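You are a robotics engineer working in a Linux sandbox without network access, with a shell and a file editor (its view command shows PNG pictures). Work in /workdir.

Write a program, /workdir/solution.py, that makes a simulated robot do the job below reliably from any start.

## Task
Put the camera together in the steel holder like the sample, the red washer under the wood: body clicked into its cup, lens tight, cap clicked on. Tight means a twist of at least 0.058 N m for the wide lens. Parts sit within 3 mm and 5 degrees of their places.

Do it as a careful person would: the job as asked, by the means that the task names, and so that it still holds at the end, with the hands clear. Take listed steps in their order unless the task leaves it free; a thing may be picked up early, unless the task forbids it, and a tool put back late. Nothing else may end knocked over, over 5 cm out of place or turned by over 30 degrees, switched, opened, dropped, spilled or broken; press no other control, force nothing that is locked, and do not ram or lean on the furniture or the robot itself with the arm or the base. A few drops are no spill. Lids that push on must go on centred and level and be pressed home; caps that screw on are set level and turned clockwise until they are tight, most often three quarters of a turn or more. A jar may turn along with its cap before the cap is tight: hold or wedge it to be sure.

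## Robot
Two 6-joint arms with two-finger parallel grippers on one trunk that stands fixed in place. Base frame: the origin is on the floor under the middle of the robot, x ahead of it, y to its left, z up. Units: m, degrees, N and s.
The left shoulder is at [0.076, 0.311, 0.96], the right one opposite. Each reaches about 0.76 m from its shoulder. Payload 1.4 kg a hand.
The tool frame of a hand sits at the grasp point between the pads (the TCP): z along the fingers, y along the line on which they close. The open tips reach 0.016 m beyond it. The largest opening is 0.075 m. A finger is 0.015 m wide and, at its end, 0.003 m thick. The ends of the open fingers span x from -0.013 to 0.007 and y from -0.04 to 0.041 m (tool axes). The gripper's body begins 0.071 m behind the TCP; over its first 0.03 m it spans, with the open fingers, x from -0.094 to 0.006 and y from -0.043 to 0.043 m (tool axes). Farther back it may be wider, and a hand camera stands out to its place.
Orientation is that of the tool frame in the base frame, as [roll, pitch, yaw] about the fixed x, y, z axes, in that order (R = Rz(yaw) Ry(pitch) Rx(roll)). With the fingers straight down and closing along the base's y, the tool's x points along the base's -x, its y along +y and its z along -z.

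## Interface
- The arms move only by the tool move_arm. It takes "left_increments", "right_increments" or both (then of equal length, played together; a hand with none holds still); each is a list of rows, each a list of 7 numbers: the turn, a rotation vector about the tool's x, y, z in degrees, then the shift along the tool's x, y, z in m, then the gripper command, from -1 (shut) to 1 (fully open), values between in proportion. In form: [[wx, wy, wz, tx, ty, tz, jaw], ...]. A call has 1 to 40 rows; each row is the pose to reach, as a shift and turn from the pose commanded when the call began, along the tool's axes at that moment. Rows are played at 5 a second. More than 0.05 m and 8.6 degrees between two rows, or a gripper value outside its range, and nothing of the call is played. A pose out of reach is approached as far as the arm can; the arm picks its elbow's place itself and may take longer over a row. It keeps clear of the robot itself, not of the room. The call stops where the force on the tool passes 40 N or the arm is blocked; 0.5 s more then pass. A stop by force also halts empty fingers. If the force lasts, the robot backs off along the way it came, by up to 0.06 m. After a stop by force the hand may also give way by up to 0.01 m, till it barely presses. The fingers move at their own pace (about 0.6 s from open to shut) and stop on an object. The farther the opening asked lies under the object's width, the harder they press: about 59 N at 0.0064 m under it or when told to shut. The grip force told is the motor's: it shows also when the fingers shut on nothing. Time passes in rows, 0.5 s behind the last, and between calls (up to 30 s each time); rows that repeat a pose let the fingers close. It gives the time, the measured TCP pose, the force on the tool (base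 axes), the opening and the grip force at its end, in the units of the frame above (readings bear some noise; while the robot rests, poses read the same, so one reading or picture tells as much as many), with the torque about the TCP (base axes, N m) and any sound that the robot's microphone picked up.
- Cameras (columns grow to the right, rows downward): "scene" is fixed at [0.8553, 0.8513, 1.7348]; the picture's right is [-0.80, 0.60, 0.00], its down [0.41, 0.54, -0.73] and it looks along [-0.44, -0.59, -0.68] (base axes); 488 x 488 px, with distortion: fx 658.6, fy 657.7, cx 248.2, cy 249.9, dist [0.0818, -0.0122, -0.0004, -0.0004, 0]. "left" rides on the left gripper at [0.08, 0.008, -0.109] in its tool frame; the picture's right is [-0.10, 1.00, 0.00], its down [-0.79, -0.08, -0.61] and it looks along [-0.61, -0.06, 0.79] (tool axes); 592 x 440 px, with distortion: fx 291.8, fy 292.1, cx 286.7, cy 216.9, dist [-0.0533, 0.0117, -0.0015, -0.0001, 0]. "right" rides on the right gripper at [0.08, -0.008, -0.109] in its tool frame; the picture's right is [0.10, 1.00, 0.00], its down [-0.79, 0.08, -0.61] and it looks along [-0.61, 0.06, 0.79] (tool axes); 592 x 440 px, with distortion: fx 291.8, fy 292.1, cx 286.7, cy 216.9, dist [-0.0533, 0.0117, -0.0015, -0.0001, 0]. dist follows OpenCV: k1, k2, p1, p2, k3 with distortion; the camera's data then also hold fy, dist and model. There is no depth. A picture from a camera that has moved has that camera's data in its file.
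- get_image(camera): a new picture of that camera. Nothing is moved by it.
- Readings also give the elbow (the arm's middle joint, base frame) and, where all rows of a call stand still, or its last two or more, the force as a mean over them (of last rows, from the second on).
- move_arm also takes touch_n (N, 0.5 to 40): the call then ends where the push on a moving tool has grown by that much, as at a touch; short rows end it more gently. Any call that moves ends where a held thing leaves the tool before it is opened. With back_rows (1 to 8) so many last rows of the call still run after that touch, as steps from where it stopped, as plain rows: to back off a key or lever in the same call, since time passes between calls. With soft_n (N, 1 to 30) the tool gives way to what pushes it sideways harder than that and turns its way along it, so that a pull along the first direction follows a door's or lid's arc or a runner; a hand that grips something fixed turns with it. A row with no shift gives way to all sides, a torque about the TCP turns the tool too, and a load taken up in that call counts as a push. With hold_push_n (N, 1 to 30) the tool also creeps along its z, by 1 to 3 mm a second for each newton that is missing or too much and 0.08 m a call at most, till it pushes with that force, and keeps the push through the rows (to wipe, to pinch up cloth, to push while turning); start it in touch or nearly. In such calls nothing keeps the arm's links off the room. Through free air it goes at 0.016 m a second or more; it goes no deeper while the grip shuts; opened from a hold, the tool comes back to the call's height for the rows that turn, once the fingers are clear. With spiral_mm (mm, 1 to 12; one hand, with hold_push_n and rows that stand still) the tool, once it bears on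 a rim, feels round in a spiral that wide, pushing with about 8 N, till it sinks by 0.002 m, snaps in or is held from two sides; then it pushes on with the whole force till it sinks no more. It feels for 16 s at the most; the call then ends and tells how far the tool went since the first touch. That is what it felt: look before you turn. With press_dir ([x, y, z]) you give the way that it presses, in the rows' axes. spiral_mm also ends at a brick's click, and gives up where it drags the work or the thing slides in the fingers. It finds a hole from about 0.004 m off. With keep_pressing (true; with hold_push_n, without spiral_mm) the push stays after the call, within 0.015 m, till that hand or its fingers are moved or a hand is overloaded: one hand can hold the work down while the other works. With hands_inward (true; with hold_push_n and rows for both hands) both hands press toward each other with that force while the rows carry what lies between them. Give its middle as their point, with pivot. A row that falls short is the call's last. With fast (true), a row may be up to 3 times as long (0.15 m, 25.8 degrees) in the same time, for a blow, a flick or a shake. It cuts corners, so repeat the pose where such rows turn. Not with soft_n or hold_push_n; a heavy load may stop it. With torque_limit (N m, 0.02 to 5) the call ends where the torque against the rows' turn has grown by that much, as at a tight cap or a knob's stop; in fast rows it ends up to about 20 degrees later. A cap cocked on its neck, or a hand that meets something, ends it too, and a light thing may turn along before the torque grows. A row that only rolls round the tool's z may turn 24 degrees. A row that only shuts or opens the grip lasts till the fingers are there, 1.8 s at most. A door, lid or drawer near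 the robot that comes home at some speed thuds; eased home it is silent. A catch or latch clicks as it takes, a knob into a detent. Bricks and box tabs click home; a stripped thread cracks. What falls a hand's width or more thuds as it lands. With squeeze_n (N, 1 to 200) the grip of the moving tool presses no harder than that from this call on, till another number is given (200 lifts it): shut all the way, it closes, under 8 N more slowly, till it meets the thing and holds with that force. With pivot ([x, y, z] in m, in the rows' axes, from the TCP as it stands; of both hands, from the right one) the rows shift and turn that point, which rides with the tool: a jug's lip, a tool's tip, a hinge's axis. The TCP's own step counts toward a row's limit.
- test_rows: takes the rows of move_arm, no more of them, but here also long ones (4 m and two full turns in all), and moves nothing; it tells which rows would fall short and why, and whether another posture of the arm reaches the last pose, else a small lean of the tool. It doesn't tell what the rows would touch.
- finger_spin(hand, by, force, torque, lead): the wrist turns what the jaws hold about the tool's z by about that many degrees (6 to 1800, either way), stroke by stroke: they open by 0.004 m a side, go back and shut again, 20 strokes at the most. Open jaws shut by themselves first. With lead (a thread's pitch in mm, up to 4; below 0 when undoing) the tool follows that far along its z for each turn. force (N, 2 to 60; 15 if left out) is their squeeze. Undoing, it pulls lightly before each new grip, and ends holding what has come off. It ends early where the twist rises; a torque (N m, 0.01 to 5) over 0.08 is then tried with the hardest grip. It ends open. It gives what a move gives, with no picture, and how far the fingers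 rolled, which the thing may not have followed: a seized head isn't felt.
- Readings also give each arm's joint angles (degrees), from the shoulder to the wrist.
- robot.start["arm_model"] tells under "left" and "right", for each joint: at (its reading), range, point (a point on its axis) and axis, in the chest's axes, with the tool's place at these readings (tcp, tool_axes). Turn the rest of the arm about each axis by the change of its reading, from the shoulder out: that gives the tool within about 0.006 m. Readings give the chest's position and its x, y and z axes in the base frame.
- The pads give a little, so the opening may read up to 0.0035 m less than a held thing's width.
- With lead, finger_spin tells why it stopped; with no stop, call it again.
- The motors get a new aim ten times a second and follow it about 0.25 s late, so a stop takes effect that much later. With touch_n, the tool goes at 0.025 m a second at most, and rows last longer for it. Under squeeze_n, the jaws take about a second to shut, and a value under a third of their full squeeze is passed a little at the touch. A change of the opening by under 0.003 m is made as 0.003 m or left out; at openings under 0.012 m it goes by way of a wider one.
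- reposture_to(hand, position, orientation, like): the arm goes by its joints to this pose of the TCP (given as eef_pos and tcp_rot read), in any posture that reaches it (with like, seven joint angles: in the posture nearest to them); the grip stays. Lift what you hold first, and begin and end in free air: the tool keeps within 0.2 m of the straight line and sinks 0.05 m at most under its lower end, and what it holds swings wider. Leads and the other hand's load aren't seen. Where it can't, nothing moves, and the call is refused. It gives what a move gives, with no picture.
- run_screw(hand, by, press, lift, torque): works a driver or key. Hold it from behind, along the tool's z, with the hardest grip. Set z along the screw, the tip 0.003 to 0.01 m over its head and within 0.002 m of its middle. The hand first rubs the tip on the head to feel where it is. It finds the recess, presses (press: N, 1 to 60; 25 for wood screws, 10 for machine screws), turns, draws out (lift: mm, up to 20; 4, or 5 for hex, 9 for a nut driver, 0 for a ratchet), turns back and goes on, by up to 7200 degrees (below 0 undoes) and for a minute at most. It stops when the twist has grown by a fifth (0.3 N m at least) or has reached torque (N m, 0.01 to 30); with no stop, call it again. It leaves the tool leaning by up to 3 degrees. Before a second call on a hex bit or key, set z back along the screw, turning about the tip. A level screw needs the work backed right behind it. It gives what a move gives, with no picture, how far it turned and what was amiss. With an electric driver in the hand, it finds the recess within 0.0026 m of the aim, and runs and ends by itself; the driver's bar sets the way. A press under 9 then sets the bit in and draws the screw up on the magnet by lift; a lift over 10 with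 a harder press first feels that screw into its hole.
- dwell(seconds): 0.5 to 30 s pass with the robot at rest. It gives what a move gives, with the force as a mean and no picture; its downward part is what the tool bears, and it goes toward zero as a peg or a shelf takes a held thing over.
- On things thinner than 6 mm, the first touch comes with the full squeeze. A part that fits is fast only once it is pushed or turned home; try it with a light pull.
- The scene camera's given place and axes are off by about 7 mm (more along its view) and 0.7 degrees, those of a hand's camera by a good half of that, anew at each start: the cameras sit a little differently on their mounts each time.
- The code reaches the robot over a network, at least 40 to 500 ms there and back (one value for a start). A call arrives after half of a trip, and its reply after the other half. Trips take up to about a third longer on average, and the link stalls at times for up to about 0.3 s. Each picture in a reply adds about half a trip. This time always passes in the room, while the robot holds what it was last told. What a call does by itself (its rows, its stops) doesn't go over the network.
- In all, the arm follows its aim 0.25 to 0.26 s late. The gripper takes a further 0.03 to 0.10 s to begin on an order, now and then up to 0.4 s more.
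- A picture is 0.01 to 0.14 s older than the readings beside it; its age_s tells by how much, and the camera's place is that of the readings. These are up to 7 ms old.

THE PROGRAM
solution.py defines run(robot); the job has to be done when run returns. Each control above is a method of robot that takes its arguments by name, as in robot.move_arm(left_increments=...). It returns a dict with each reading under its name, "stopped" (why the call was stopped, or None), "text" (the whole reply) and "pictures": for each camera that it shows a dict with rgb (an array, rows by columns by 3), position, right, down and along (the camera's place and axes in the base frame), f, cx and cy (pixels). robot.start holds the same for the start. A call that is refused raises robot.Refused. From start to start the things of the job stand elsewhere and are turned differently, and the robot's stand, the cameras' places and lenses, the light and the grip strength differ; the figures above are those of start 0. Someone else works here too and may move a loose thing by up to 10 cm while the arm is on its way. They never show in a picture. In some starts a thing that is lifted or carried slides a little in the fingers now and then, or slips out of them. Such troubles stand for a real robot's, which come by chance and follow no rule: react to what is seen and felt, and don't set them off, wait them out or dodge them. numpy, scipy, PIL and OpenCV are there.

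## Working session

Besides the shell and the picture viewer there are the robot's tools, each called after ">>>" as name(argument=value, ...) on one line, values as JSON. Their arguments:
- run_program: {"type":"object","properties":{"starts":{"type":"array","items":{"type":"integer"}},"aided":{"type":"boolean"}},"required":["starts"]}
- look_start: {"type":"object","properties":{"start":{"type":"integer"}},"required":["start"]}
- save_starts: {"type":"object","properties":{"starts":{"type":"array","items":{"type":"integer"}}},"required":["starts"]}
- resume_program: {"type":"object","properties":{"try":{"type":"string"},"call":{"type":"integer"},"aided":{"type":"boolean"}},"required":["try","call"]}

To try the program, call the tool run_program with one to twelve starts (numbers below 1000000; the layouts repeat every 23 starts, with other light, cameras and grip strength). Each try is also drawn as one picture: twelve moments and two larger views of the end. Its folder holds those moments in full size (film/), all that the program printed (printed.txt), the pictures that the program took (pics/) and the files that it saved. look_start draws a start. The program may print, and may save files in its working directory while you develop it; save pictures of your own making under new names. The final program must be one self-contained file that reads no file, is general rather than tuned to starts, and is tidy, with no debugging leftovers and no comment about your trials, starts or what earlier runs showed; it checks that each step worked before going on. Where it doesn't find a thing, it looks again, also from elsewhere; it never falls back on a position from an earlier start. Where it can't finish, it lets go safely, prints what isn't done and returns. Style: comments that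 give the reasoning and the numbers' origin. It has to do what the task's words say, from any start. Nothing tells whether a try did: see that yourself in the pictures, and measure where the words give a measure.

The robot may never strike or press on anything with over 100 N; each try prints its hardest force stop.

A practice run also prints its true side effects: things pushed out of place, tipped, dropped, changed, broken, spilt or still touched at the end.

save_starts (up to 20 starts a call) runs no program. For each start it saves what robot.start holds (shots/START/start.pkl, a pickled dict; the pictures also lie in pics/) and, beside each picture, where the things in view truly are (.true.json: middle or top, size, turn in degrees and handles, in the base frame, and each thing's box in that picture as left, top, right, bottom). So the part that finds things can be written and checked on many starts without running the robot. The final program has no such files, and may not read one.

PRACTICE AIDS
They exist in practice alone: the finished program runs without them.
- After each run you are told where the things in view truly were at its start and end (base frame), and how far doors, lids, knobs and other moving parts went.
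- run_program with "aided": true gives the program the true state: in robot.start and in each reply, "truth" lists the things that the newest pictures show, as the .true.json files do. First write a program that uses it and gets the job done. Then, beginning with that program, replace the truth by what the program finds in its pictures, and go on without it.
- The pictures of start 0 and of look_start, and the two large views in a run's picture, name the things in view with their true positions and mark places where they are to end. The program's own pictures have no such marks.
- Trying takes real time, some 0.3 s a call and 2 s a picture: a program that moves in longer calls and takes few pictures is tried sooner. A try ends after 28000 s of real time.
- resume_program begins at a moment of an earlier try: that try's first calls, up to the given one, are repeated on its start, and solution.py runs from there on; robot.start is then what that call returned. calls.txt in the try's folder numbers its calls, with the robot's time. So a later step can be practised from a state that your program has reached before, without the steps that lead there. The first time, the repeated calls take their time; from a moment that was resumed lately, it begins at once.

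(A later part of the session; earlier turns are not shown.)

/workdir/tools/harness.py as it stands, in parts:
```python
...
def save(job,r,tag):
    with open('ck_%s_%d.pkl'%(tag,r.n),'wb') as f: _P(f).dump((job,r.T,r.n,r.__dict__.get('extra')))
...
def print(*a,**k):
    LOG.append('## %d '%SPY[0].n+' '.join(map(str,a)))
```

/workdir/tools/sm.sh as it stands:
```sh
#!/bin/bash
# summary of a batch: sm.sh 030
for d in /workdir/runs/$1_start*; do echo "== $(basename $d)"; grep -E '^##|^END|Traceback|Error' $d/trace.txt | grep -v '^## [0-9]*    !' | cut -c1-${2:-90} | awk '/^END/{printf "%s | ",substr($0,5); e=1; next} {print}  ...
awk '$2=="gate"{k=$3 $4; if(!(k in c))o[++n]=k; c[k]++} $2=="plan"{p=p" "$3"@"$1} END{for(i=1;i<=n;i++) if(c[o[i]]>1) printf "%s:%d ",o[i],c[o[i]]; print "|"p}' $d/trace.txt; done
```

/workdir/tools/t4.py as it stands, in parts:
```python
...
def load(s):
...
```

```bash
cd /workdir; cp keep/sol_051.py solution.py; tools/sm.sh 053 | uniq -f2 -c | cut -c9-200 | grep -v ' cup@' ; grep -c turned runs/053_*/trace.txt | grep -v ':0'; for d in runs/053_start*; do echo -n "$(basename $d | cut -c10-): "; grep stroke $d/trace.txt | tail -4 | awk '{printf "%s/%s/%s ", $3, $(NF-13), $(NF-6)}'; echo; done
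```

```text
== 053_start185
cup 0.0 0.0 12.0 t0 y-46 | body 0.0 0.0 25.6 t0 y89 | washer 0.0 0.0 53.0 t0 y-111 | wood 0.0 0.0 57.5 t0 y-179 | plate 0.0 0.0 92.0 t0 y-119 | lens 0.0 0.0 95.7 t0 y-38 | cap 0.0 0.0 106.0 t0
== 053_start186
cup 0.0 -1.0 12.0 t0 y-42 | body 0.0 -1.0 25.6 t0 y87 | washer 0.0 -1.0 53.0 t0 y-47 | wood -1.0 0.0 57.5 t0 y-1 | plate 0.0 -1.0 92.0 t0 y-103 | lens 0.0 -1.0 95.7 t0 y114 | cap 0.0 -1.0 106.
== 053_start187
## 231 wood: the wood has slid in the fingers
## 416 cap: the cap has slid in the fingers
cup 0.0 -1.0 12.0 t0 y103 | body 0.0 -1.0 25.6 t0 y87 | washer 0.0 -1.0 53.0 t0 y-40 | wood 0.0 -1.0 57.5 t0 y-1 | plate 1.0 -1.0 92.0 t0 y-44 | lens 0.0 -1.0 95.7 t0 y-22 | cap 1.0 -1.0 106.0
== 053_start188
## 282 plate: the plate isn't where it was
## 469 cap: the cap lies otherwise than was thought
cup 0.0 0.0 12.0 t0 y-37 | body 0.0 0.0 25.6 t0 y86 | washer 0.0 0.0 53.0 t0 y-115 | wood 0.0 0.0 57.5 t0 y178 | plate 0.0 -1.0 92.0 t0 y-68 | lens 0.0 0.0 95.7 t0 y-127 | cap 0.0 0.0 104.0 t0
== 053_start189
cup 0.0 0.0 12.0 t0 y-146 | body 0.0 0.0 25.6 t0 y86 | washer 0.0 -1.0 53.0 t0 y-167 | wood 0.0 0.0 57.5 t0 y-2 | plate 0.0 -1.0 92.0 t0 y-69 | lens 0.0 0.0 95.7 t0 y-55 | cap 0.0 0.0 104.0 t0
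== 053_start190
## 419 cap: the cap has slid in the fingers
cup 0.0 0.0 12.0 t0 y-117 | body 0.0 0.0 25.6 t0 y86 | washer 0.0 0.0 53.0 t0 y-55 | wood 0.0 0.0 57.5 t0 y179 | plate 0.0 0.0 92.0 t0 y-108 | lens 0.0 0.0 95.7 t0 y3 | cap 0.0 0.0 106.0 t0 y-
== 053_start191
## 102 body: the body has slid in the fingers
## 245 wood: the wood has slid in the fingers
cup 0.0 -1.0 12.0 t0 y160 | body 0.0 -1.0 25.6 t0 y86 | washer 0.0 0.0 53.0 t0 y-129 | wood 0.0 -1.0 57.5 t0 y-1 | plate 0.0 0.0 92.0 t0 y-105 | lens 0.0 -1.0 95.7 t0 y-177 | cap 0.0 -1.0 104.
== 053_start192
cup 0.0 0.0 12.0 t0 y-16 | body 0.0 0.0 25.6 t0 y86 | washer 0.0 0.0 53.0 t0 y-78 | wood -1.0 0.0 57.5 t0 y-2 | plate 0.0 0.0 92.0 t0 y-69 | lens 0.0 0.0 95.7 t0 y-99 | cap 0.0 0.0 104.0 t0 y1
== 053_start193
## 270 lens: the lens lies otherwise than was thought
cup 0.0 0.0 12.0 t0 y55 | body 0.0 0.0 25.6 t0 y86 | washer 0.0 0.0 53.0 t0 y-56 | wood 0.0 0.0 57.5 t0 y-1 | plate 0.0 0.0 92.0 t0 y-119 | lens 0.0 0.0 95.7 t0 y-137 | cap 0.0 0.0 104.0 t0 y-
== 053_start194
## 196 wood: the wood has slid in the fingers
## 218 wood: stopped in row 6 (right hand): the held thing left the tool; the commanded po
## 318 lens: the lens has slid in the fingers
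cup 0.0 0.0 12.0 t0 y75 | body 0.0 0.0 25.6 t0 y86 | washer 0.0 1.0 53.0 t0 y-107 | wood 0.0 1.0 57.5 t0 y-1 | plate 0.0 1.0 92.0 t0 y-61 | lens 0.0 0.0 95.7 t0 y-146 | cap 0.0 0.0 104.0 t0 y-
== 053_start195
cup 0.0 0.0 12.0 t0 y-68 | body 0.0 0.0 25.6 t0 y86 | washer 0.0 0.0 53.0 t0 y163 | wood 0.0 1.0 57.5 t0 y-2 | plate 0.0 1.0 92.0 t0 y-50 | lens 0.0 0.0 95.7 t0 y172 | cap 0.0 0.0 106.0 t0 y-1
== 053_start201
## 24 cup: the cup has slid in the fingers
## 87 body: the body lies otherwise than was thought
## 318 lens: the lens has slid in the fingers
cup 0.0 0.0 12.0 t0 y97 | body 0.0 0.0 25.6 t0 y86 | washer 0.0 0.0 53.0 t0 y-42 | wood 0.0 0.0 57.5 t0 y-1 | plate 0.0 0.0 92.0 t0 y-50 | lens 0.0 0.0 95.7 t0 y-81 | cap 0.0 0.0 106.0 t0 y47 
runs/053_start185/trace.txt:3
runs/053_start191/trace.txt:3
185: 1081.6/0.03/y30 1126.3/0.05/y-13 1170.4/0.11/y-41 1181.5/-0.06/y-38 
186: 988.7/0.00/y-82 1079.9/0.05/y-172 1124.3/0.12/y150 1168.3/0.20/y114 
187: 1077.5/0.04/y32 1121.7/0.11/y-10 1165.8/0.07/y-22 1170.3/-0.04/y-22 
188: 1124.8/0.07/y-111 1168.8/0.07/y-124 1213.0/0.09/y-126 1257.4/0.14/y-127 
189: 988.2/0.04/y96 1078.1/0.02/y7 1122.5/0.16/y-37 1167.1/0.10/y-55 
190: 987.7/0.04/y143 1077.6/0.01/y54 1121.6/0.15/y11 1165.5/0.17/y3 
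191: 991.5/0.02/y-32 1081.7/0.06/y-121 1125.5/0.17/y-161 1169.3/0.15/y-177 
192: 988.9/-0.01/y48 1078.5/0.11/y-41 1122.9/0.11/y-84 1166.4/0.09/y-100 
193: 990.6/-0.03/y13 1080.5/0.01/y-76 1125.0/0.14/y-120 1169.1/0.14/y-137 
194: 1078.4/0.05/y-92 1122.5/0.11/y-134 1167.1/0.03/y-143 1211.2/0.10/y-146 
195: 1080.2/0.00/y-139 1125.2/0.05/y-175 1168.6/0.20/y173 1212.2/0.19/y172 
201: 1256.0/0.11/y-79 1300.4/0.01/y-80 1344.8/0.10/y-81 1389.3/0.14/y-81 
```

```bash
cd /workdir; cmp solution.py keep/sol_051.py && echo final-in-place
```

```text
final-in-place
```

>>> run_program(starts=[208,209,210,211,212,213,214,215,216,217,218])

```text
start 208: the program ran to its end; ended at 1384 s after 451 calls; force stops 0; side effects: none; picture: runs/054_start208/film.png
truly, at the start (base frame, m): grooved cup middle [0.431, 0.081, 0.776], turned 41.0 degrees; red washer middle [0.49, 0.165, 0.767], turned -90.0 degrees; door piece middle [0.43, -0.274, 0.775], turned -112.0 degrees; brass plate middle [0.585, 0.17, 0.767], turned -90.0 degrees; camera body middle [0.43, 0.141, 0.772], turned -60.0 degrees; wide lens middle [0.545, 0.085, 0.766], turned 13.0 degrees; lens cap middle [0.416, -0.021, 0.763], turned 6.0 degrees; white kit board middle [0.545, -0.04, 0.766], turned -90.0 degrees; camera sample middle [0.593, -0.23, 0.788], turned -90.0 degrees; camera holder middle [0.605, -0.04, 0.795], turned -90.0 degrees
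truly, at the end (base frame, m): door piece middle [0.605, -0.04, 0.833], turned 89.0 degrees; brass plate middle [0.605, -0.04, 0.852], turned -106.0 degrees; wide lens middle [0.605, -0.039, 0.862], turned -16.0 degrees; lens cap middle [0.605, -0.039, 0.868], turned 74.0 degrees; camera sample middle [0.593, -0.23, 0.788], turned -90.0 degrees
truly, parts that move: left mouse button turns from 0 (shut) to 2 (open) degrees: -0 at the start, -0 to -0 on the way, -0 at the end; right mouse button turns from 0 (shut) to 2 (open) degrees: -0 at the start, -0 to -0 on the way, -0 at the end; camera antenna turns from 0 (shut) to 90 (open) degrees: 1.3 at the start, 1.3 to 1.3 on the way, 1.3 at the end; down arrow key slides from 0 (shut) to 2 (open) mm: -0 at the start, -0 to -0 on the way, -0 at the end; left arrow key slides from 0 (shut) to 2 (open) mm: -0 at the start, -0 to -0 on the way, -0 at the end; right control key slides from 0 (shut) to 2 (open) mm: -0 at the start, -0 to -0 on the way, -0 at the end; scroll wheel turns from 0 (shut) to 360 (open) degrees: -0 at the start, -0 to -0 on the way, -0 at the end; focus ring turns from 0 (shut) to 120 (open) degrees: 60 at the start, 60 to 60 on the way, 60 at the end

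start 209: the program ran to its end; ended at 2218 s after 748 calls; force stops 0; side effects: none; picture: runs/054_start209/film.png
truly, at the start (base frame, m): grooved cup middle [0.379, 0.032, 0.776], turned -14.0 degrees; red washer middle [0.44, 0.215, 0.767], turned -90.0 degrees; door piece middle [0.425, -0.093, 0.775], turned -80.0 degrees; brass plate middle [0.535, 0.22, 0.767], turned -90.0 degrees; camera body middle [0.436, 0.042, 0.772], turned 48.0 degrees; wide lens middle [0.557, 0.286, 0.766], turned 173.0 degrees; lens cap middle [0.451, 0.161, 0.764], turned -2.0 degrees; white kit board middle [0.495, 0.01, 0.766], turned -90.0 degrees; camera sample middle [0.543, -0.18, 0.788], turned -90.0 degrees; camera holder middle [0.555, 0.01, 0.795], turned -90.0 degrees; left mouse button middle [0.637, 0.419, 0.763], turned to -0.0 degrees (shut 0.0, open 2.0)
truly, at the end (base frame, m): grooved cup middle [0.556, 0.009, 0.788], turned -38.0 degrees; door piece middle [0.555, 0.009, 0.833], turned -89.0 degrees; brass plate middle [0.557, 0.009, 0.852], turned -52.0 degrees; wide lens middle [0.556, 0.009, 0.862], turned 126.0 degrees; lens cap middle [0.556, 0.009, 0.87], turned 16.0 degrees; camera sample middle [0.544, -0.18, 0.788], turned -90.0 degrees
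truly, parts that move: left mouse button turns from 0 (shut) to 2 (open) degrees: -0 at the start, -0 to -0 on the way, -0 at the end; right mouse button turns from 0 (shut) to 2 (open) degrees: -0 at the start, -0 to -0 on the way, -0 at the end; down arrow key slides from 0 (shut) to 2 (open) mm: -0 at the start, -0 to -0 on the way, -0 at the end; right control key slides from 0 (shut) to 2 (open) mm: -0 at the start, -0 to -0 on the way, -0 at the end; left arrow key slides from 0 (shut) to 2 (open) mm: -0 at the start, -0 to -0 on the way, -0 at the end; scroll wheel turns from 0 (shut) to 360 (open) degrees: -0 at the start, -0 to -0 on the way, -0 at the end; camera antenna turns from 0 (shut) to 90 (open) degrees: 1.3 at the start, 1.3 to 1.3 on the way, 1.3 at the end; focus ring turns from 0 (shut) to 120 (open) degrees: 60 at the start, 60 to 60 on the way, 60 at the end
cap: the cap has slid in the fingers
Giving up: the cap couldn't be fitted. Not done: cap

start 210: the program ran to its end; ended at 1510 s after 548 calls; force stops 0; side effects: none; picture: runs/054_start210/film.png
truly, at the start (base frame, m): grooved cup middle [0.383, -0.033, 0.776], turned 8.0 degrees; red washer middle [0.44, 0.215, 0.767], turned -90.0 degrees; door piece middle [0.433, -0.14, 0.775], turned -90.0 degrees; brass plate middle [0.535, 0.22, 0.767], turned -90.0 degrees; camera body middle [0.526, 0.296, 0.772], turned -119.0 degrees; wide lens middle [0.379, 0.154, 0.766], turned 98.0 degrees; lens cap middle [0.466, 0.03, 0.764], turned -160.0 degrees; camera sample middle [0.543, -0.18, 0.788], turned -90.0 degrees; white kit board middle [0.495, 0.01, 0.766], turned -90.0 degrees; camera holder middle [0.555, 0.01, 0.795], turned -90.0 degrees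; left mouse button middle [0.637, 0.419, 0.763], turned to -0.0 degrees (shut 0.0, open 2.0)
truly, at the end (base frame, m): grooved cup middle [0.555, 0.01, 0.788], turned 74.0 degrees; door piece middle [0.555, 0.01, 0.833], turned -90.0 degrees; brass plate middle [0.555, 0.01, 0.852], turned -36.0 degrees; wide lens middle [0.555, 0.01, 0.862], turned -5.0 degrees; lens cap middle [0.555, 0.01, 0.868], turned 149.0 degrees; camera sample middle [0.543, -0.18, 0.788], turned -90.0 degrees
truly, parts that move: left mouse button turns from 0 (shut) to 2 (open) degrees: -0 at the start, -0 to -0 on the way, -0 at the end; right mouse button turns from 0 (shut) to 2 (open) degrees: -0 at the start, -0 to -0 on the way, -0 at the end; left arrow key slides from 0 (shut) to 2 (open) mm: -0 at the start, -0 to -0 on the way, -0 at the end; right control key slides from 0 (shut) to 2 (open) mm: -0 at the start, -0 to -0 on the way, -0 at the end; right alt key slides from 0 (shut) to 2 (open) mm: -0 at the start, -0 to -0 on the way, -0 at the end; right arrow key slides from 0 (shut) to 2 (open) mm: -0 at the start, -0 to -0 on the way, -0 at the end; scroll wheel turns from 0 (shut) to 360 (open) degrees: -0 at the start, -0 to -0 on the way, -0 at the end; camera antenna turns from 0 (shut) to 90 (open) degrees: 1.3 at the start, 1.3 to 1.3 on the way, 1.3 at the end
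cup: the cup has slid in the fingers
lens: the lens has slid in the fingers

start 211: the program ran to its end; ended at 1541 s after 492 calls; force stops 0; side effects: none; picture: runs/054_start211/film.png
truly, at the start (base frame, m): grooved cup middle [0.546, 0.191, 0.776], turned 11.0 degrees; red washer middle [0.54, 0.115, 0.767], turned -90.0 degrees; door piece middle [0.498, -0.329, 0.775], turned -133.0 degrees; brass plate middle [0.635, 0.12, 0.767], turned -90.0 degrees; camera body middle [0.594, 0.191, 0.772], turned -49.0 degrees; wide lens middle [0.482, -0.026, 0.766], turned -16.0 degrees; lens cap middle [0.485, 0.04, 0.764], turned 83.0 degrees; white kit board middle [0.595, -0.09, 0.766], turned -90.0 degrees; camera holder middle [0.655, -0.09, 0.795], turned -90.0 degrees; camera sample middle [0.643, -0.28, 0.788], turned -90.0 degrees
truly, at the end (base frame, m): grooved cup middle [0.655, -0.089, 0.788], turned -20.0 degrees; door piece middle [0.655, -0.089, 0.833], turned 88.0 degrees; brass plate middle [0.655, -0.09, 0.852], turned -78.0 degrees; wide lens middle [0.655, -0.089, 0.862], turned -165.0 degrees; lens cap middle [0.655, -0.089, 0.868], turned 0.0 degrees
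truly, parts that move: left mouse button turns from 0 (shut) to 2 (open) degrees: -0 at the start, -0 to -0 on the way, -0 at the end; scroll wheel turns from 0 (shut) to 360 (open) degrees: -0 at the start, -0 to -0 on the way, -0 at the end; right mouse button turns from 0 (shut) to 2 (open) degrees: -0 at the start, -0 to -0 on the way, -0 at the end; down arrow key slides from 0 (shut) to 2 (open) mm: -0 at the start, -0 to -0 on the way, -0 at the end; camera antenna turns from 0 (shut) to 90 (open) degrees: 1.3 at the start, 1.3 to 1.3 on the way, 1.3 at the end; left arrow key slides from 0 (shut) to 2 (open) mm: -0 at the start, -0 to -0 on the way, -0 at the end; focus ring turns from 0 (shut) to 120 (open) degrees: 60 at the start, 60 to 60 on the way, 60 at the end; space key slides from 0 (shut) to 2 (open) mm: -0 at the start, -0 to -0 on the way, -0 at the end
plate: the plate isn't where it was
lens: the lens has slid in the fingers
lens: the lens has slid in the fingers

start 212: the program ran to its end; ended at 1315 s after 459 calls; force stops 0; side effects: none; picture: runs/054_start212/film.png
truly, at the start (base frame, m): grooved cup middle [0.498, 0.087, 0.776], turned -115.0 degrees; red washer middle [0.54, 0.265, 0.767], turned -90.0 degrees; door piece middle [0.533, -0.09, 0.775], turned -90.0 degrees; brass plate middle [0.635, 0.27, 0.767], turned -90.0 degrees; camera body middle [0.468, 0.151, 0.769], turned -77.0 degrees; wide lens middle [0.501, 0.024, 0.766], turned 32.0 degrees; lens cap middle [0.471, -0.08, 0.764], turned -140.0 degrees; camera sample middle [0.643, -0.13, 0.788], turned -90.0 degrees; white kit board middle [0.595, 0.06, 0.766], turned -90.0 degrees
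truly, at the end (base frame, m): door piece middle [0.655, 0.06, 0.833], turned -90.0 degrees; brass plate middle [0.656, 0.06, 0.852], turned -69.0 degrees; wide lens middle [0.655, 0.06, 0.862], turned -60.0 degrees; lens cap middle [0.655, 0.06, 0.868], turned -81.0 degrees
truly, parts that move: left mouse button turns from 0 (shut) to 2 (open) degrees: -0 at the start, -0 to -0 on the way, -0 at the end; right mouse button turns from 0 (shut) to 2 (open) degrees: -0 at the start, -0 to -0 on the way, -0 at the end; left arrow key slides from 0 (shut) to 2 (open) mm: -0 at the start, -0 to -0 on the way, -0 at the end; right control key slides from 0 (shut) to 2 (open) mm: -0 at the start, -0 to -0 on the way, -0 at the end; right alt key slides from 0 (shut) to 2 (open) mm: -0 at the start, -0 to -0 on the way, -0 at the end; right arrow key slides from 0 (shut) to 2 (open) mm: -0 at the start, -0 to -0 on the way, -0 at the end; power bank button slides from 0 (shut) to 2 (open) mm: -0 at the start, -0 to -0 on the way, -0 at the end; camera antenna turns from 0 (shut) to 90 (open) degrees: 1.3 at the start, 1.3 to 1.3 on the way, 1.3 at the end

start 213: the program ran to its end; ended at 1432 s after 498 calls; force stops 0; side effects: none; picture: runs/054_start213/film.png
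truly, at the start (base frame, m): grooved cup middle [0.443, -0.005, 0.765], turned 99.0 degrees; red washer middle [0.54, 0.265, 0.767], turned -90.0 degrees; door piece middle [0.497, -0.148, 0.775], turned 77.0 degrees; brass plate middle [0.635, 0.27, 0.767], turned -90.0 degrees; camera body middle [0.537, 0.017, 0.772], turned 156.0 degrees; wide lens middle [0.528, 0.342, 0.766], turned 124.0 degrees; lens cap middle [0.472, 0.179, 0.764], turned 49.0 degrees
truly, at the end (base frame, m): door piece middle [0.655, 0.06, 0.833], turned 89.0 degrees; brass plate middle [0.655, 0.06, 0.852], turned -105.0 degrees; wide lens middle [0.655, 0.06, 0.862], turned -2.0 degrees; lens cap middle [0.655, 0.06, 0.87], turned -18.0 degrees
truly, parts that move: left mouse button turns from 0 (shut) to 2 (open) degrees: -0 at the start, -0 to -0 on the way, -0 at the end; right mouse button turns from 0 (shut) to 2 (open) degrees: -0 at the start, -0 to -0 on the way, -0 at the end; camera antenna turns from 0 (shut) to 90 (open) degrees: 1.3 at the start, 1.3 to 1.3 on the way, 1.3 at the end; left arrow key slides from 0 (shut) to 2 (open) mm: -0 at the start, -0 to -0 on the way, -0 at the end; right arrow key slides from 0 (shut) to 2 (open) mm: -0 at the start, -0 to -0 on the way, -0 at the end; scroll wheel turns from 0 (shut) to 360 (open) degrees: -0 at the start, -0 to -0 on the way, -0 at the end; focus ring turns from 0 (shut) to 120 (open) degrees: 60 at the start, 60 to 60 on the way, 60 at the end; power bank button slides from 0 (shut) to 2 (open) mm: -0 at the start, -0 to -0 on the way, -0 at the end

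start 214: the program ran to its end; ended at 1158 s after 418 calls; force stops 0; side effects: none; picture: runs/054_start214/film.png
truly, at the start (base frame, m): grooved cup middle [0.413, 0.171, 0.776], turned -163.0 degrees; red washer middle [0.44, 0.115, 0.767], turned -90.0 degrees; door piece middle [0.36, 0.066, 0.774], turned -82.0 degrees; brass plate middle [0.535, 0.12, 0.767], turned -90.0 degrees; camera body middle [0.494, 0.048, 0.772], turned -70.0 degrees; wide lens middle [0.426, -0.335, 0.766], turned 141.0 degrees; lens cap middle [0.363, -0.028, 0.762], turned 11.0 degrees; white kit board middle [0.495, -0.09, 0.766], turned -90.0 degrees; camera holder middle [0.555, -0.09, 0.795], turned -90.0 degrees; camera sample middle [0.543, -0.28, 0.788], turned -90.0 degrees; left mouse button middle [0.637, 0.319, 0.763], turned to -0.0 degrees (shut 0.0, open 2.0)
truly, at the end (base frame, m): grooved cup middle [0.555, -0.091, 0.788], turned 129.0 degrees; door piece middle [0.555, -0.091, 0.833], turned -92.0 degrees; brass plate middle [0.555, -0.091, 0.852], turned -146.0 degrees; wide lens middle [0.555, -0.091, 0.862], turned 170.0 degrees; lens cap middle [0.555, -0.091, 0.868], turned -56.0 degrees; camera sample middle [0.543, -0.28, 0.788], turned -90.0 degrees
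truly, parts that move: left mouse button turns from 0 (shut) to 2 (open) degrees: -0 at the start, -0 to -0 on the way, -0 at the end; right mouse button turns from 0 (shut) to 2 (open) degrees: -0 at the start, -0 to -0 on the way, -0 at the end; camera antenna turns from 0 (shut) to 90 (open) degrees: 1.3 at the start, 1.3 to 1.3 on the way, 1.3 at the end; right arrow key slides from 0 (shut) to 2 (open) mm: -0 at the start, -0 to -0 on the way, -0 at the end; scroll wheel turns from 0 (shut) to 360 (open) degrees: -0 at the start, -0 to -0 on the way, -0 at the end; down arrow key slides from 0 (shut) to 2 (open) mm: -0 at the start, -0 to -0 on the way, -0 at the end; right control key slides from 0 (shut) to 2 (open) mm: -0 at the start, -0 to -0 on the way, -0 at the end; focus ring turns from 0 (shut) to 120 (open) degrees: 60 at the start, 60 to 60 on the way, 60 at the end

start 215: the program ran to its end; ended at 1378 s after 505 calls; force stops 0; side effects: none; picture: runs/054_start215/film.png
truly, at the start (base frame, m): grooved cup middle [0.455, 0.204, 0.776], turned 47.0 degrees; red washer middle [0.39, 0.115, 0.767], turned -90.0 degrees; door piece middle [0.383, -0.24, 0.775], turned -90.0 degrees; brass plate middle [0.485, 0.12, 0.767], turned -90.0 degrees; camera body middle [0.386, 0.179, 0.772], turned -160.0 degrees; wide lens middle [0.322, -0.141, 0.766], turned 43.0 degrees; lens cap middle [0.322, -0.314, 0.764], turned -165.0 degrees; white kit board middle [0.445, -0.09, 0.766], turned -90.0 degrees; camera holder middle [0.505, -0.09, 0.795], turned -90.0 degrees; camera sample middle [0.493, -0.28, 0.788], turned -90.0 degrees; left mouse button middle [0.587, 0.319, 0.763], turned to -0.0 degrees (shut 0.0,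 open 2.0); scroll wheel middle [0.594, 0.331, 0.764], turned to -0.0 degrees (shut 0.0, open 360.0); left control key middle [0.604, 0.508, 0.759], slid to -0.0 (shut 0.0, open 0.002); function key middle [0.612, 0.491, 0.759], slid to -0.0 (shut 0.0, open 0.002); right mouse button middle [0.607, 0.332, 0.763], turned to -0.0 degrees (shut 0.0, open 2.0); menu key middle [0.62, 0.474, 0.759], slid to -0.0 (shut 0.0, open 0.002)
truly, at the end (base frame, m): grooved cup middle [0.505, -0.091, 0.788], turned -18.0 degrees; door piece middle [0.504, -0.091, 0.833], turned -92.0 degrees; brass plate middle [0.504, -0.091, 0.852], turned -81.0 degrees; wide lens middle [0.505, -0.091, 0.862], turned -73.0 degrees; lens cap middle [0.505, -0.091, 0.868], turned 107.0 degrees; camera sample middle [0.493, -0.28, 0.788], turned -90.0 degrees; left mouse button middle [0.587, 0.319, 0.763], turned to -0.0 degrees (shut 0.0, open 2.0); scroll wheel middle [0.594, 0.331, 0.764], turned to -0.0 degrees (shut 0.0, open 360.0); right mouse button middle [0.607, 0.332, 0.763], turned to -0.0 degrees (shut 0.0, open 2.0); computer mouse middle [0.612, 0.3, 0.762], turned 120.0 degrees
truly, parts that move: left mouse button turns from 0 (shut) to 2 (open) degrees: -0 at the start, -0 to -0 on the way, -0 at the end; scroll wheel turns from 0 (shut) to 360 (open) degrees: -0 at the start, -0 to -0 on the way, -0 at the end; left control key slides from 0 (shut) to 2 (open) mm: -0 at the start, -0 to -0 on the way, -0 at the end; function key slides from 0 (shut) to 2 (open) mm: -0 at the start, -0 to -0 on the way, -0 at the end; right mouse button turns from 0 (shut) to 2 (open) degrees: -0 at the start, -0 to -0 on the way, -0 at the end; menu key slides from 0 (shut) to 2 (open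) mm: -0 at the start, -0 to -0 on the way, -0 at the end; left alt key slides from 0 (shut) to 2 (open) mm: -0 at the start, -0 to -0 on the way, -0 at the end; left shift key slides from 0 (shut) to 2 (open) mm: -0 at the start, -0 to -0 on the way, -0 at the end
wood: the wood has slid in the fingers
lens: the lens has slid in the fingers
lens: the lens has slid in the fingers
cap: the cap lies otherwise than was thought

start 216: the program ran to its end; ended at 1258 s after 427 calls; force stops 0; side effects: none; picture: runs/054_start216/film.png
truly, at the start (base frame, m): grooved cup middle [0.693, 0.3, 0.776], turned 75.0 degrees; red washer middle [0.54, 0.315, 0.767], turned -90.0 degrees; door piece middle [0.495, -0.08, 0.775], turned -139.0 degrees; brass plate middle [0.635, 0.32, 0.767], turned -90.0 degrees; camera body middle [0.487, 0.159, 0.772], turned 128.0 degrees; wide lens middle [0.46, 0.37, 0.763], turned 11.0 degrees; lens cap middle [0.497, 0.083, 0.764], turned 7.0 degrees; white kit board middle [0.595, 0.11, 0.766], turned -90.0 degrees; camera sample middle [0.643, -0.08, 0.788], turned -90.0 degrees
truly, at the end (base frame, m): door piece middle [0.655, 0.109, 0.833], turned -91.0 degrees; brass plate middle [0.656, 0.109, 0.852], turned -142.0 degrees; wide lens middle [0.655, 0.109, 0.862], turned -136.0 degrees; lens cap middle [0.655, 0.11, 0.87], turned -61.0 degrees
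truly, parts that move: left mouse button turns from 0 (shut) to 2 (open) degrees: -0 at the start, -0 to -0 on the way, -0 at the end; right mouse button turns from 0 (shut) to 2 (open) degrees: -0 at the start, -0 to -0 on the way, -0 at the end; right control key slides from 0 (shut) to 2 (open) mm: -0 at the start, -0 to -0 on the way, -0 at the end; right alt key slides from 0 (shut) to 2 (open) mm: -0 at the start, -0 to -0 on the way, -0 at the end; space key slides from 0 (shut) to 2 (open) mm: -0 at the start, -0 to -0 on the way, -0 at the end; camera antenna turns from 0 (shut) to 90 (open) degrees: 1.3 at the start, 1.3 to 1.3 on the way, 1.3 at the end; focus ring turns from 0 (shut) to 120 (open) degrees: 60 at the start, 60 to 60 on the way, 60 at the end; power bank button slides from 0 (shut) to 2 (open) mm: -0 at the start, -0 to -0 on the way, -0 at the end
lens: the lens lies otherwise than was thought

start 217: the program ran to its end; ended at 1456 s after 509 calls; force stops 0; side effects: none; picture: runs/054_start217/film.png
truly, at the start (base frame, m): grooved cup middle [0.539, 0.229, 0.776], turned 51.0 degrees; red washer middle [0.49, 0.165, 0.767], turned -90.0 degrees; door piece middle [0.451, -0.248, 0.775], turned 49.0 degrees; brass plate middle [0.585, 0.17, 0.767], turned -90.0 degrees; camera body middle [0.435, 0.098, 0.772], turned 110.0 degrees; wide lens middle [0.53, -0.037, 0.766], turned -109.0 degrees; lens cap middle [0.411, -0.087, 0.761], turned -133.0 degrees; white kit board middle [0.545, -0.04, 0.766], turned -90.0 degrees; camera sample middle [0.593, -0.23, 0.788], turned -90.0 degrees; camera holder middle [0.605, -0.04, 0.795], turned -90.0 degrees
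truly, at the end (base frame, m): grooved cup middle [0.605, -0.039, 0.788], turned 72.0 degrees; door piece middle [0.605, -0.039, 0.833], turned -92.0 degrees; brass plate middle [0.605, -0.039, 0.852], turned -40.0 degrees; wide lens middle [0.605, -0.039, 0.862], turned -119.0 degrees; lens cap middle [0.605, -0.039, 0.87], turned 162.0 degrees; camera sample middle [0.593, -0.23, 0.788], turned -90.0 degrees
truly, parts that move: left mouse button turns from 0 (shut) to 2 (open) degrees: -0 at the start, -0 to -0 on the way, -0 at the end; right mouse button turns from 0 (shut) to 2 (open) degrees: -0 at the start, -0 to -0 on the way, -0 at the end; left arrow key slides from 0 (shut) to 2 (open) mm: -0 at the start, -0 to -0 on the way, -0 at the end; right control key slides from 0 (shut) to 2 (open) mm: -0 at the start, -0 to -0 on the way, -0 at the end; right alt key slides from 0 (shut) to 2 (open) mm: -0 at the start, -0 to -0 on the way, -0 at the end; right arrow key slides from 0 (shut) to 2 (open) mm: -0 at the start, -0 to -0 on the way, -0 at the end; scroll wheel turns from 0 (shut) to 360 (open) degrees: -0 at the start, -0 to -0 on the way, -0 at the end; camera antenna turns from 0 (shut) to 90 (open) degrees: 1.3 at the start, 1.3 to 1.3 on the way, 1.3 at the end
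cup: the fingers didn't close on the cup
cup: the cup isn't where it was
wood: the wood has slid in the fingers
plate: the plate has slid in the fingers
lens: the lens has slid in the fingers
lens: the lens has slid in the fingers

start 218: the program ran to its end; ended at 1221 s after 427 calls; force stops 0; side effects: none; picture: runs/054_start218/film.png
truly, at the start (base frame, m): grooved cup middle [0.464, 0.348, 0.776], turned 12.0 degrees; red washer middle [0.39, 0.265, 0.767], turned -90.0 degrees; door piece middle [0.372, -0.15, 0.775], turned -104.0 degrees; brass plate middle [0.485, 0.27, 0.767], turned -90.0 degrees; camera body middle [0.532, 0.188, 0.772], turned 25.0 degrees; wide lens middle [0.387, -0.019, 0.766], turned -105.0 degrees; lens cap middle [0.331, 0.115, 0.764], turned -151.0 degrees; white kit board middle [0.445, 0.06, 0.766], turned -90.0 degrees; camera holder middle [0.505, 0.06, 0.795], turned -90.0 degrees; camera sample middle [0.493, -0.13, 0.788], turned -90.0 degrees; left mouse button middle [0.587, 0.469, 0.763], turned to -0.0 degrees (shut 0.0, open 2.0); computer mouse middle [0.612, 0.45, 0.762], turned 120.0 degrees; scroll wheel middle [0.594, 0.481, 0.764], turned to -0.0 degrees (shut 0.0, open 360.0); camera antenna middle [0.738, 0.2, 0.817], turned to 1.3 degrees (shut 0.0, open 90.0); right mouse button middle [0.607, 0.482, 0.763], turned to -0.0 degrees (shut 0.0, open 2.0); fisheye lens middle [0.751, 0.208, 0.835], turned -90.0 degrees
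truly, at the end (base frame, m): grooved cup middle [0.505, 0.061, 0.788], turned -69.0 degrees; door piece middle [0.505, 0.06, 0.833], turned -92.0 degrees; brass plate middle [0.505, 0.06, 0.852], turned 180.0 degrees; wide lens middle [0.505, 0.061, 0.862], turned 179.0 degrees; lens cap middle [0.505, 0.061, 0.868], turned -107.0 degrees; computer mouse middle [0.612, 0.45, 0.762], turned 120.0 degrees; memory card middle [0.614, -0.511, 0.752], turned -75.0 degrees; parts tray middle [0.615, -0.51, 0.755], turned -90.0 degrees; camera sample middle [0.493, -0.13, 0.788], turned -90.0 degrees
truly, parts that move: left mouse button turns from 0 (shut) to 2 (open) degrees: -0 at the start, -0 to -0 on the way, -0 at the end; scroll wheel turns from 0 (shut) to 360 (open) degrees: -0 at the start, -0 to -0 on the way, -0 at the end; camera antenna turns from 0 (shut) to 90 (open) degrees: 1.3 at the start, 1.3 to 1.3 on the way, 1.3 at the end; right mouse button turns from 0 (shut) to 2 (open) degrees: -0 at the start, -0 to -0 on the way, -0 at the end; down arrow key slides from 0 (shut) to 2 (open) mm: -0 at the start, -0 to -0 on the way, -0 at the end; focus ring turns from 0 (shut) to 120 (open) degrees: 60 at the start, 60 to 60 on the way, 60 at the end; power bank button slides from 0 (shut) to 2 (open) mm: -0 at the start, -0 to -0 on the way, -0 at the end; space key slides from 0 (shut) to 2 (open) mm: -0 at the start, -0 to -0 on the way, -0 at the end
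```

```bash
cd /workdir; awk 'NR>=395 && NR<=500 {printf "%s:%s:%s ", $1,int($2),substr($4,1,1)}' runs/054_start209/calls.txt; echo; ls runs/054_start209/pics/*.png | wc -l;  ls runs/054_start209/pics/*.png | tail -85 | xargs -n1 basename | tr '\n' ' '; cat runs/054_start209/pics/$(ls runs/054_start209/pics | grep json | tail -1)
```

```text
395:1243:g 396:1244:g 397:1248:m 398:1248:g 399:1249:g 400:1258:m 401:1259:m 402:1263:m 403:1263:g 404:1269:m 405:1274:m 406:1279:m 407:1285:m 408:1290:m 409:1291:g 410:1295:m 411:1295:g 412:1298:m 413:1301:m 414:1303:m 415:1306:m 416:1309:m 417:1313:m 418:1317:m 419:1318:m 420:1319:g 421:1323:m 422:1328:m 423:1329:g 424:1333:m 425:1333:g 426:1337:m 427:1339:m 428:1342:m 429:1344:m 430:1347:m 431:1351:m 432:1354:m 433:1358:m 434:1360:m 435:1360:g 436:1364:m 437:1370:m 438:1370:g 439:1374:m 440:1375:g 441:1378:m 442:1381:m 443:1383:m 444:1386:m 445:1389:m 446:1393:m 447:1396:m 448:1398:m 449:1398:g 450:1402:m 451:1408:m 452:1408:g 453:1413:m 454:1413:g 455:1416:m 456:1419:m 457:1422:m 458:1424:m 459:1427:m 460:1430:m 461:1434:m 462:1438:m 463:1439:m 464:1440:g 465:1443:m 466:1449:m 467:1450:g 468:1454:m 469:1454:g 470:1457:m 471:1460:m 472:1462:m 473:1465:m 474:1468:m 475:1472:m 476:1476:m 477:1477:m 478:1478:g 479:1481:m 480:1487:m 481:1487:g 482:1491:m 483:1492:g 484:1495:m 485:1497:m 486:1500:m 487:1502:m 488:1506:m 489:1510:m 490:1513:m 491:1515:m 492:1515:g 493:1519:m 494:1525:m 495:1525:g 496:1530:m 497:1530:g 498:1533:m 499:1536:m 500:1539:m 
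212
383_left.png 390_left.png 396_left.png 402_left.png 410_left.png 415_left.png 422_left.png 428_left.png 433_right.png 435_right.png 437_right.png 442_right.png 447_right.png 448_left.png 451_right.png 452_left.png 454_right.png 455_left.png 459_right.png 466_left.png 468_left.png 477_left.png 480_left.png 482_left.png 493_left.png 496_left.png 498_left.png 507_left.png 510_left.png 512_left.png 523_left.png 526_left.png 528_left.png 537_left.png 540_left.png 542_left.png 552_left.png 555_left.png 557_left.png 567_left.png 570_left.png 572_left.png 584_left.png 587_left.png 589_left.png 601_left.png 604_left.png 607_left.png 620_left.png 623_left.png 625_left.png 635_left.png 638_left.png 641_left.png 651_left.png 654_left.png 656_left.png 665_left.png 668_left.png 670_left.png 681_left.png 684_left.png 686_left.png 695_left.png 698_left.png 700_left.png 716_left.png 719_left.png 721_left.png 733_left.png 736_left.png 738_left.png 748_left.png 752_left.png 754_left.png 764_left.png 767_left.png 769_left.png 780_left.png 783_left.png 785_left.png 799_left.png 802_left.png 804_left.png 813_left.png {"position": [0.4368, 0.0739, 0.9731], "right": [0.5402, 0.8393, 0.0618], "down": [0.1739, -0.1831, 0.9676], "along": [0.8234, -0.5119, -0.2449], "f": 291.8, "cx": 286.7, "cy": 216.9, "fy": 292.1, "dist": [-0.0533, 0.0117, -0.0015, -0.0001, 0], "model": "radial", "age_s": 0.121}
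```

```bash
cd /workdir; python3 - <<'EOF'
import glob,json,numpy as np
from PIL import Image, ImageDraw
tiles=[]
for n in ['448_left','451_right','452_left','454_right','455_left','459_right','466_left','468_left','477_left','482_left','493_left','813_left']:
    f=f'runs/054_start209/pics/{n}.png'
    j=json.load(open(f[:-4]+'.json'))
    p=np.array([.555,.01,.87])-np.array(j['position'])
    u=j['cx']+j['f']*(p@j['right'])/(p@j['along']); v=j['cy']+j['f']*(p@j['down'])/(p@j['along'])
    im=Image.open(f).convert('RGB').crop((int(u-80),int(v-80),int(u+80),int(v+80))).rotate(180).resize((320,320),Image.LANCZOS)
    ImageDraw.Draw(im).text((4,4),n,fill='yellow'); tiles.append(im)
M=Image.new('RGB',(1280,960))
for i,t in enumerate(tiles): M.paste(t,(i%4*320,i//4*320))
M.save('view/c209.png')
EOF
python3 - <<'EOF'
import pickle,glob
# what does a get_image reply hold, and did a sound ever come with one?
n=0
for f in sorted(glob.glob('/workdir/runs/0[45][0-9]_start*/log.pkl')):
    for i,x in enumerate(pickle.load(open(f,'rb'))):
        if 'heard' in x[2]['text']:
            n+=1
            if x[0]!='move_arm': print(f,i,x[0],[l for l in x[2]['text'].split('\n') if 'heard' in l])
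print(n)
L=pickle.load(open('/workdir/runs/053_start186/log.pkl','rb'))
print([x[2]['text'] for x in L if x[0]=='get_image'][3][:300])
import collections
c=collections.Counter(l for f in glob.glob('/workdir/runs/0[45][0-9]_start*/log.pkl') for x in pickle.load(open(f,'rb')) for l in x[2]['text'].split('\n') if 'heard' in l); print(c)
EOF
```

```text
129
taken
Counter({'heard: snap': 129})
```

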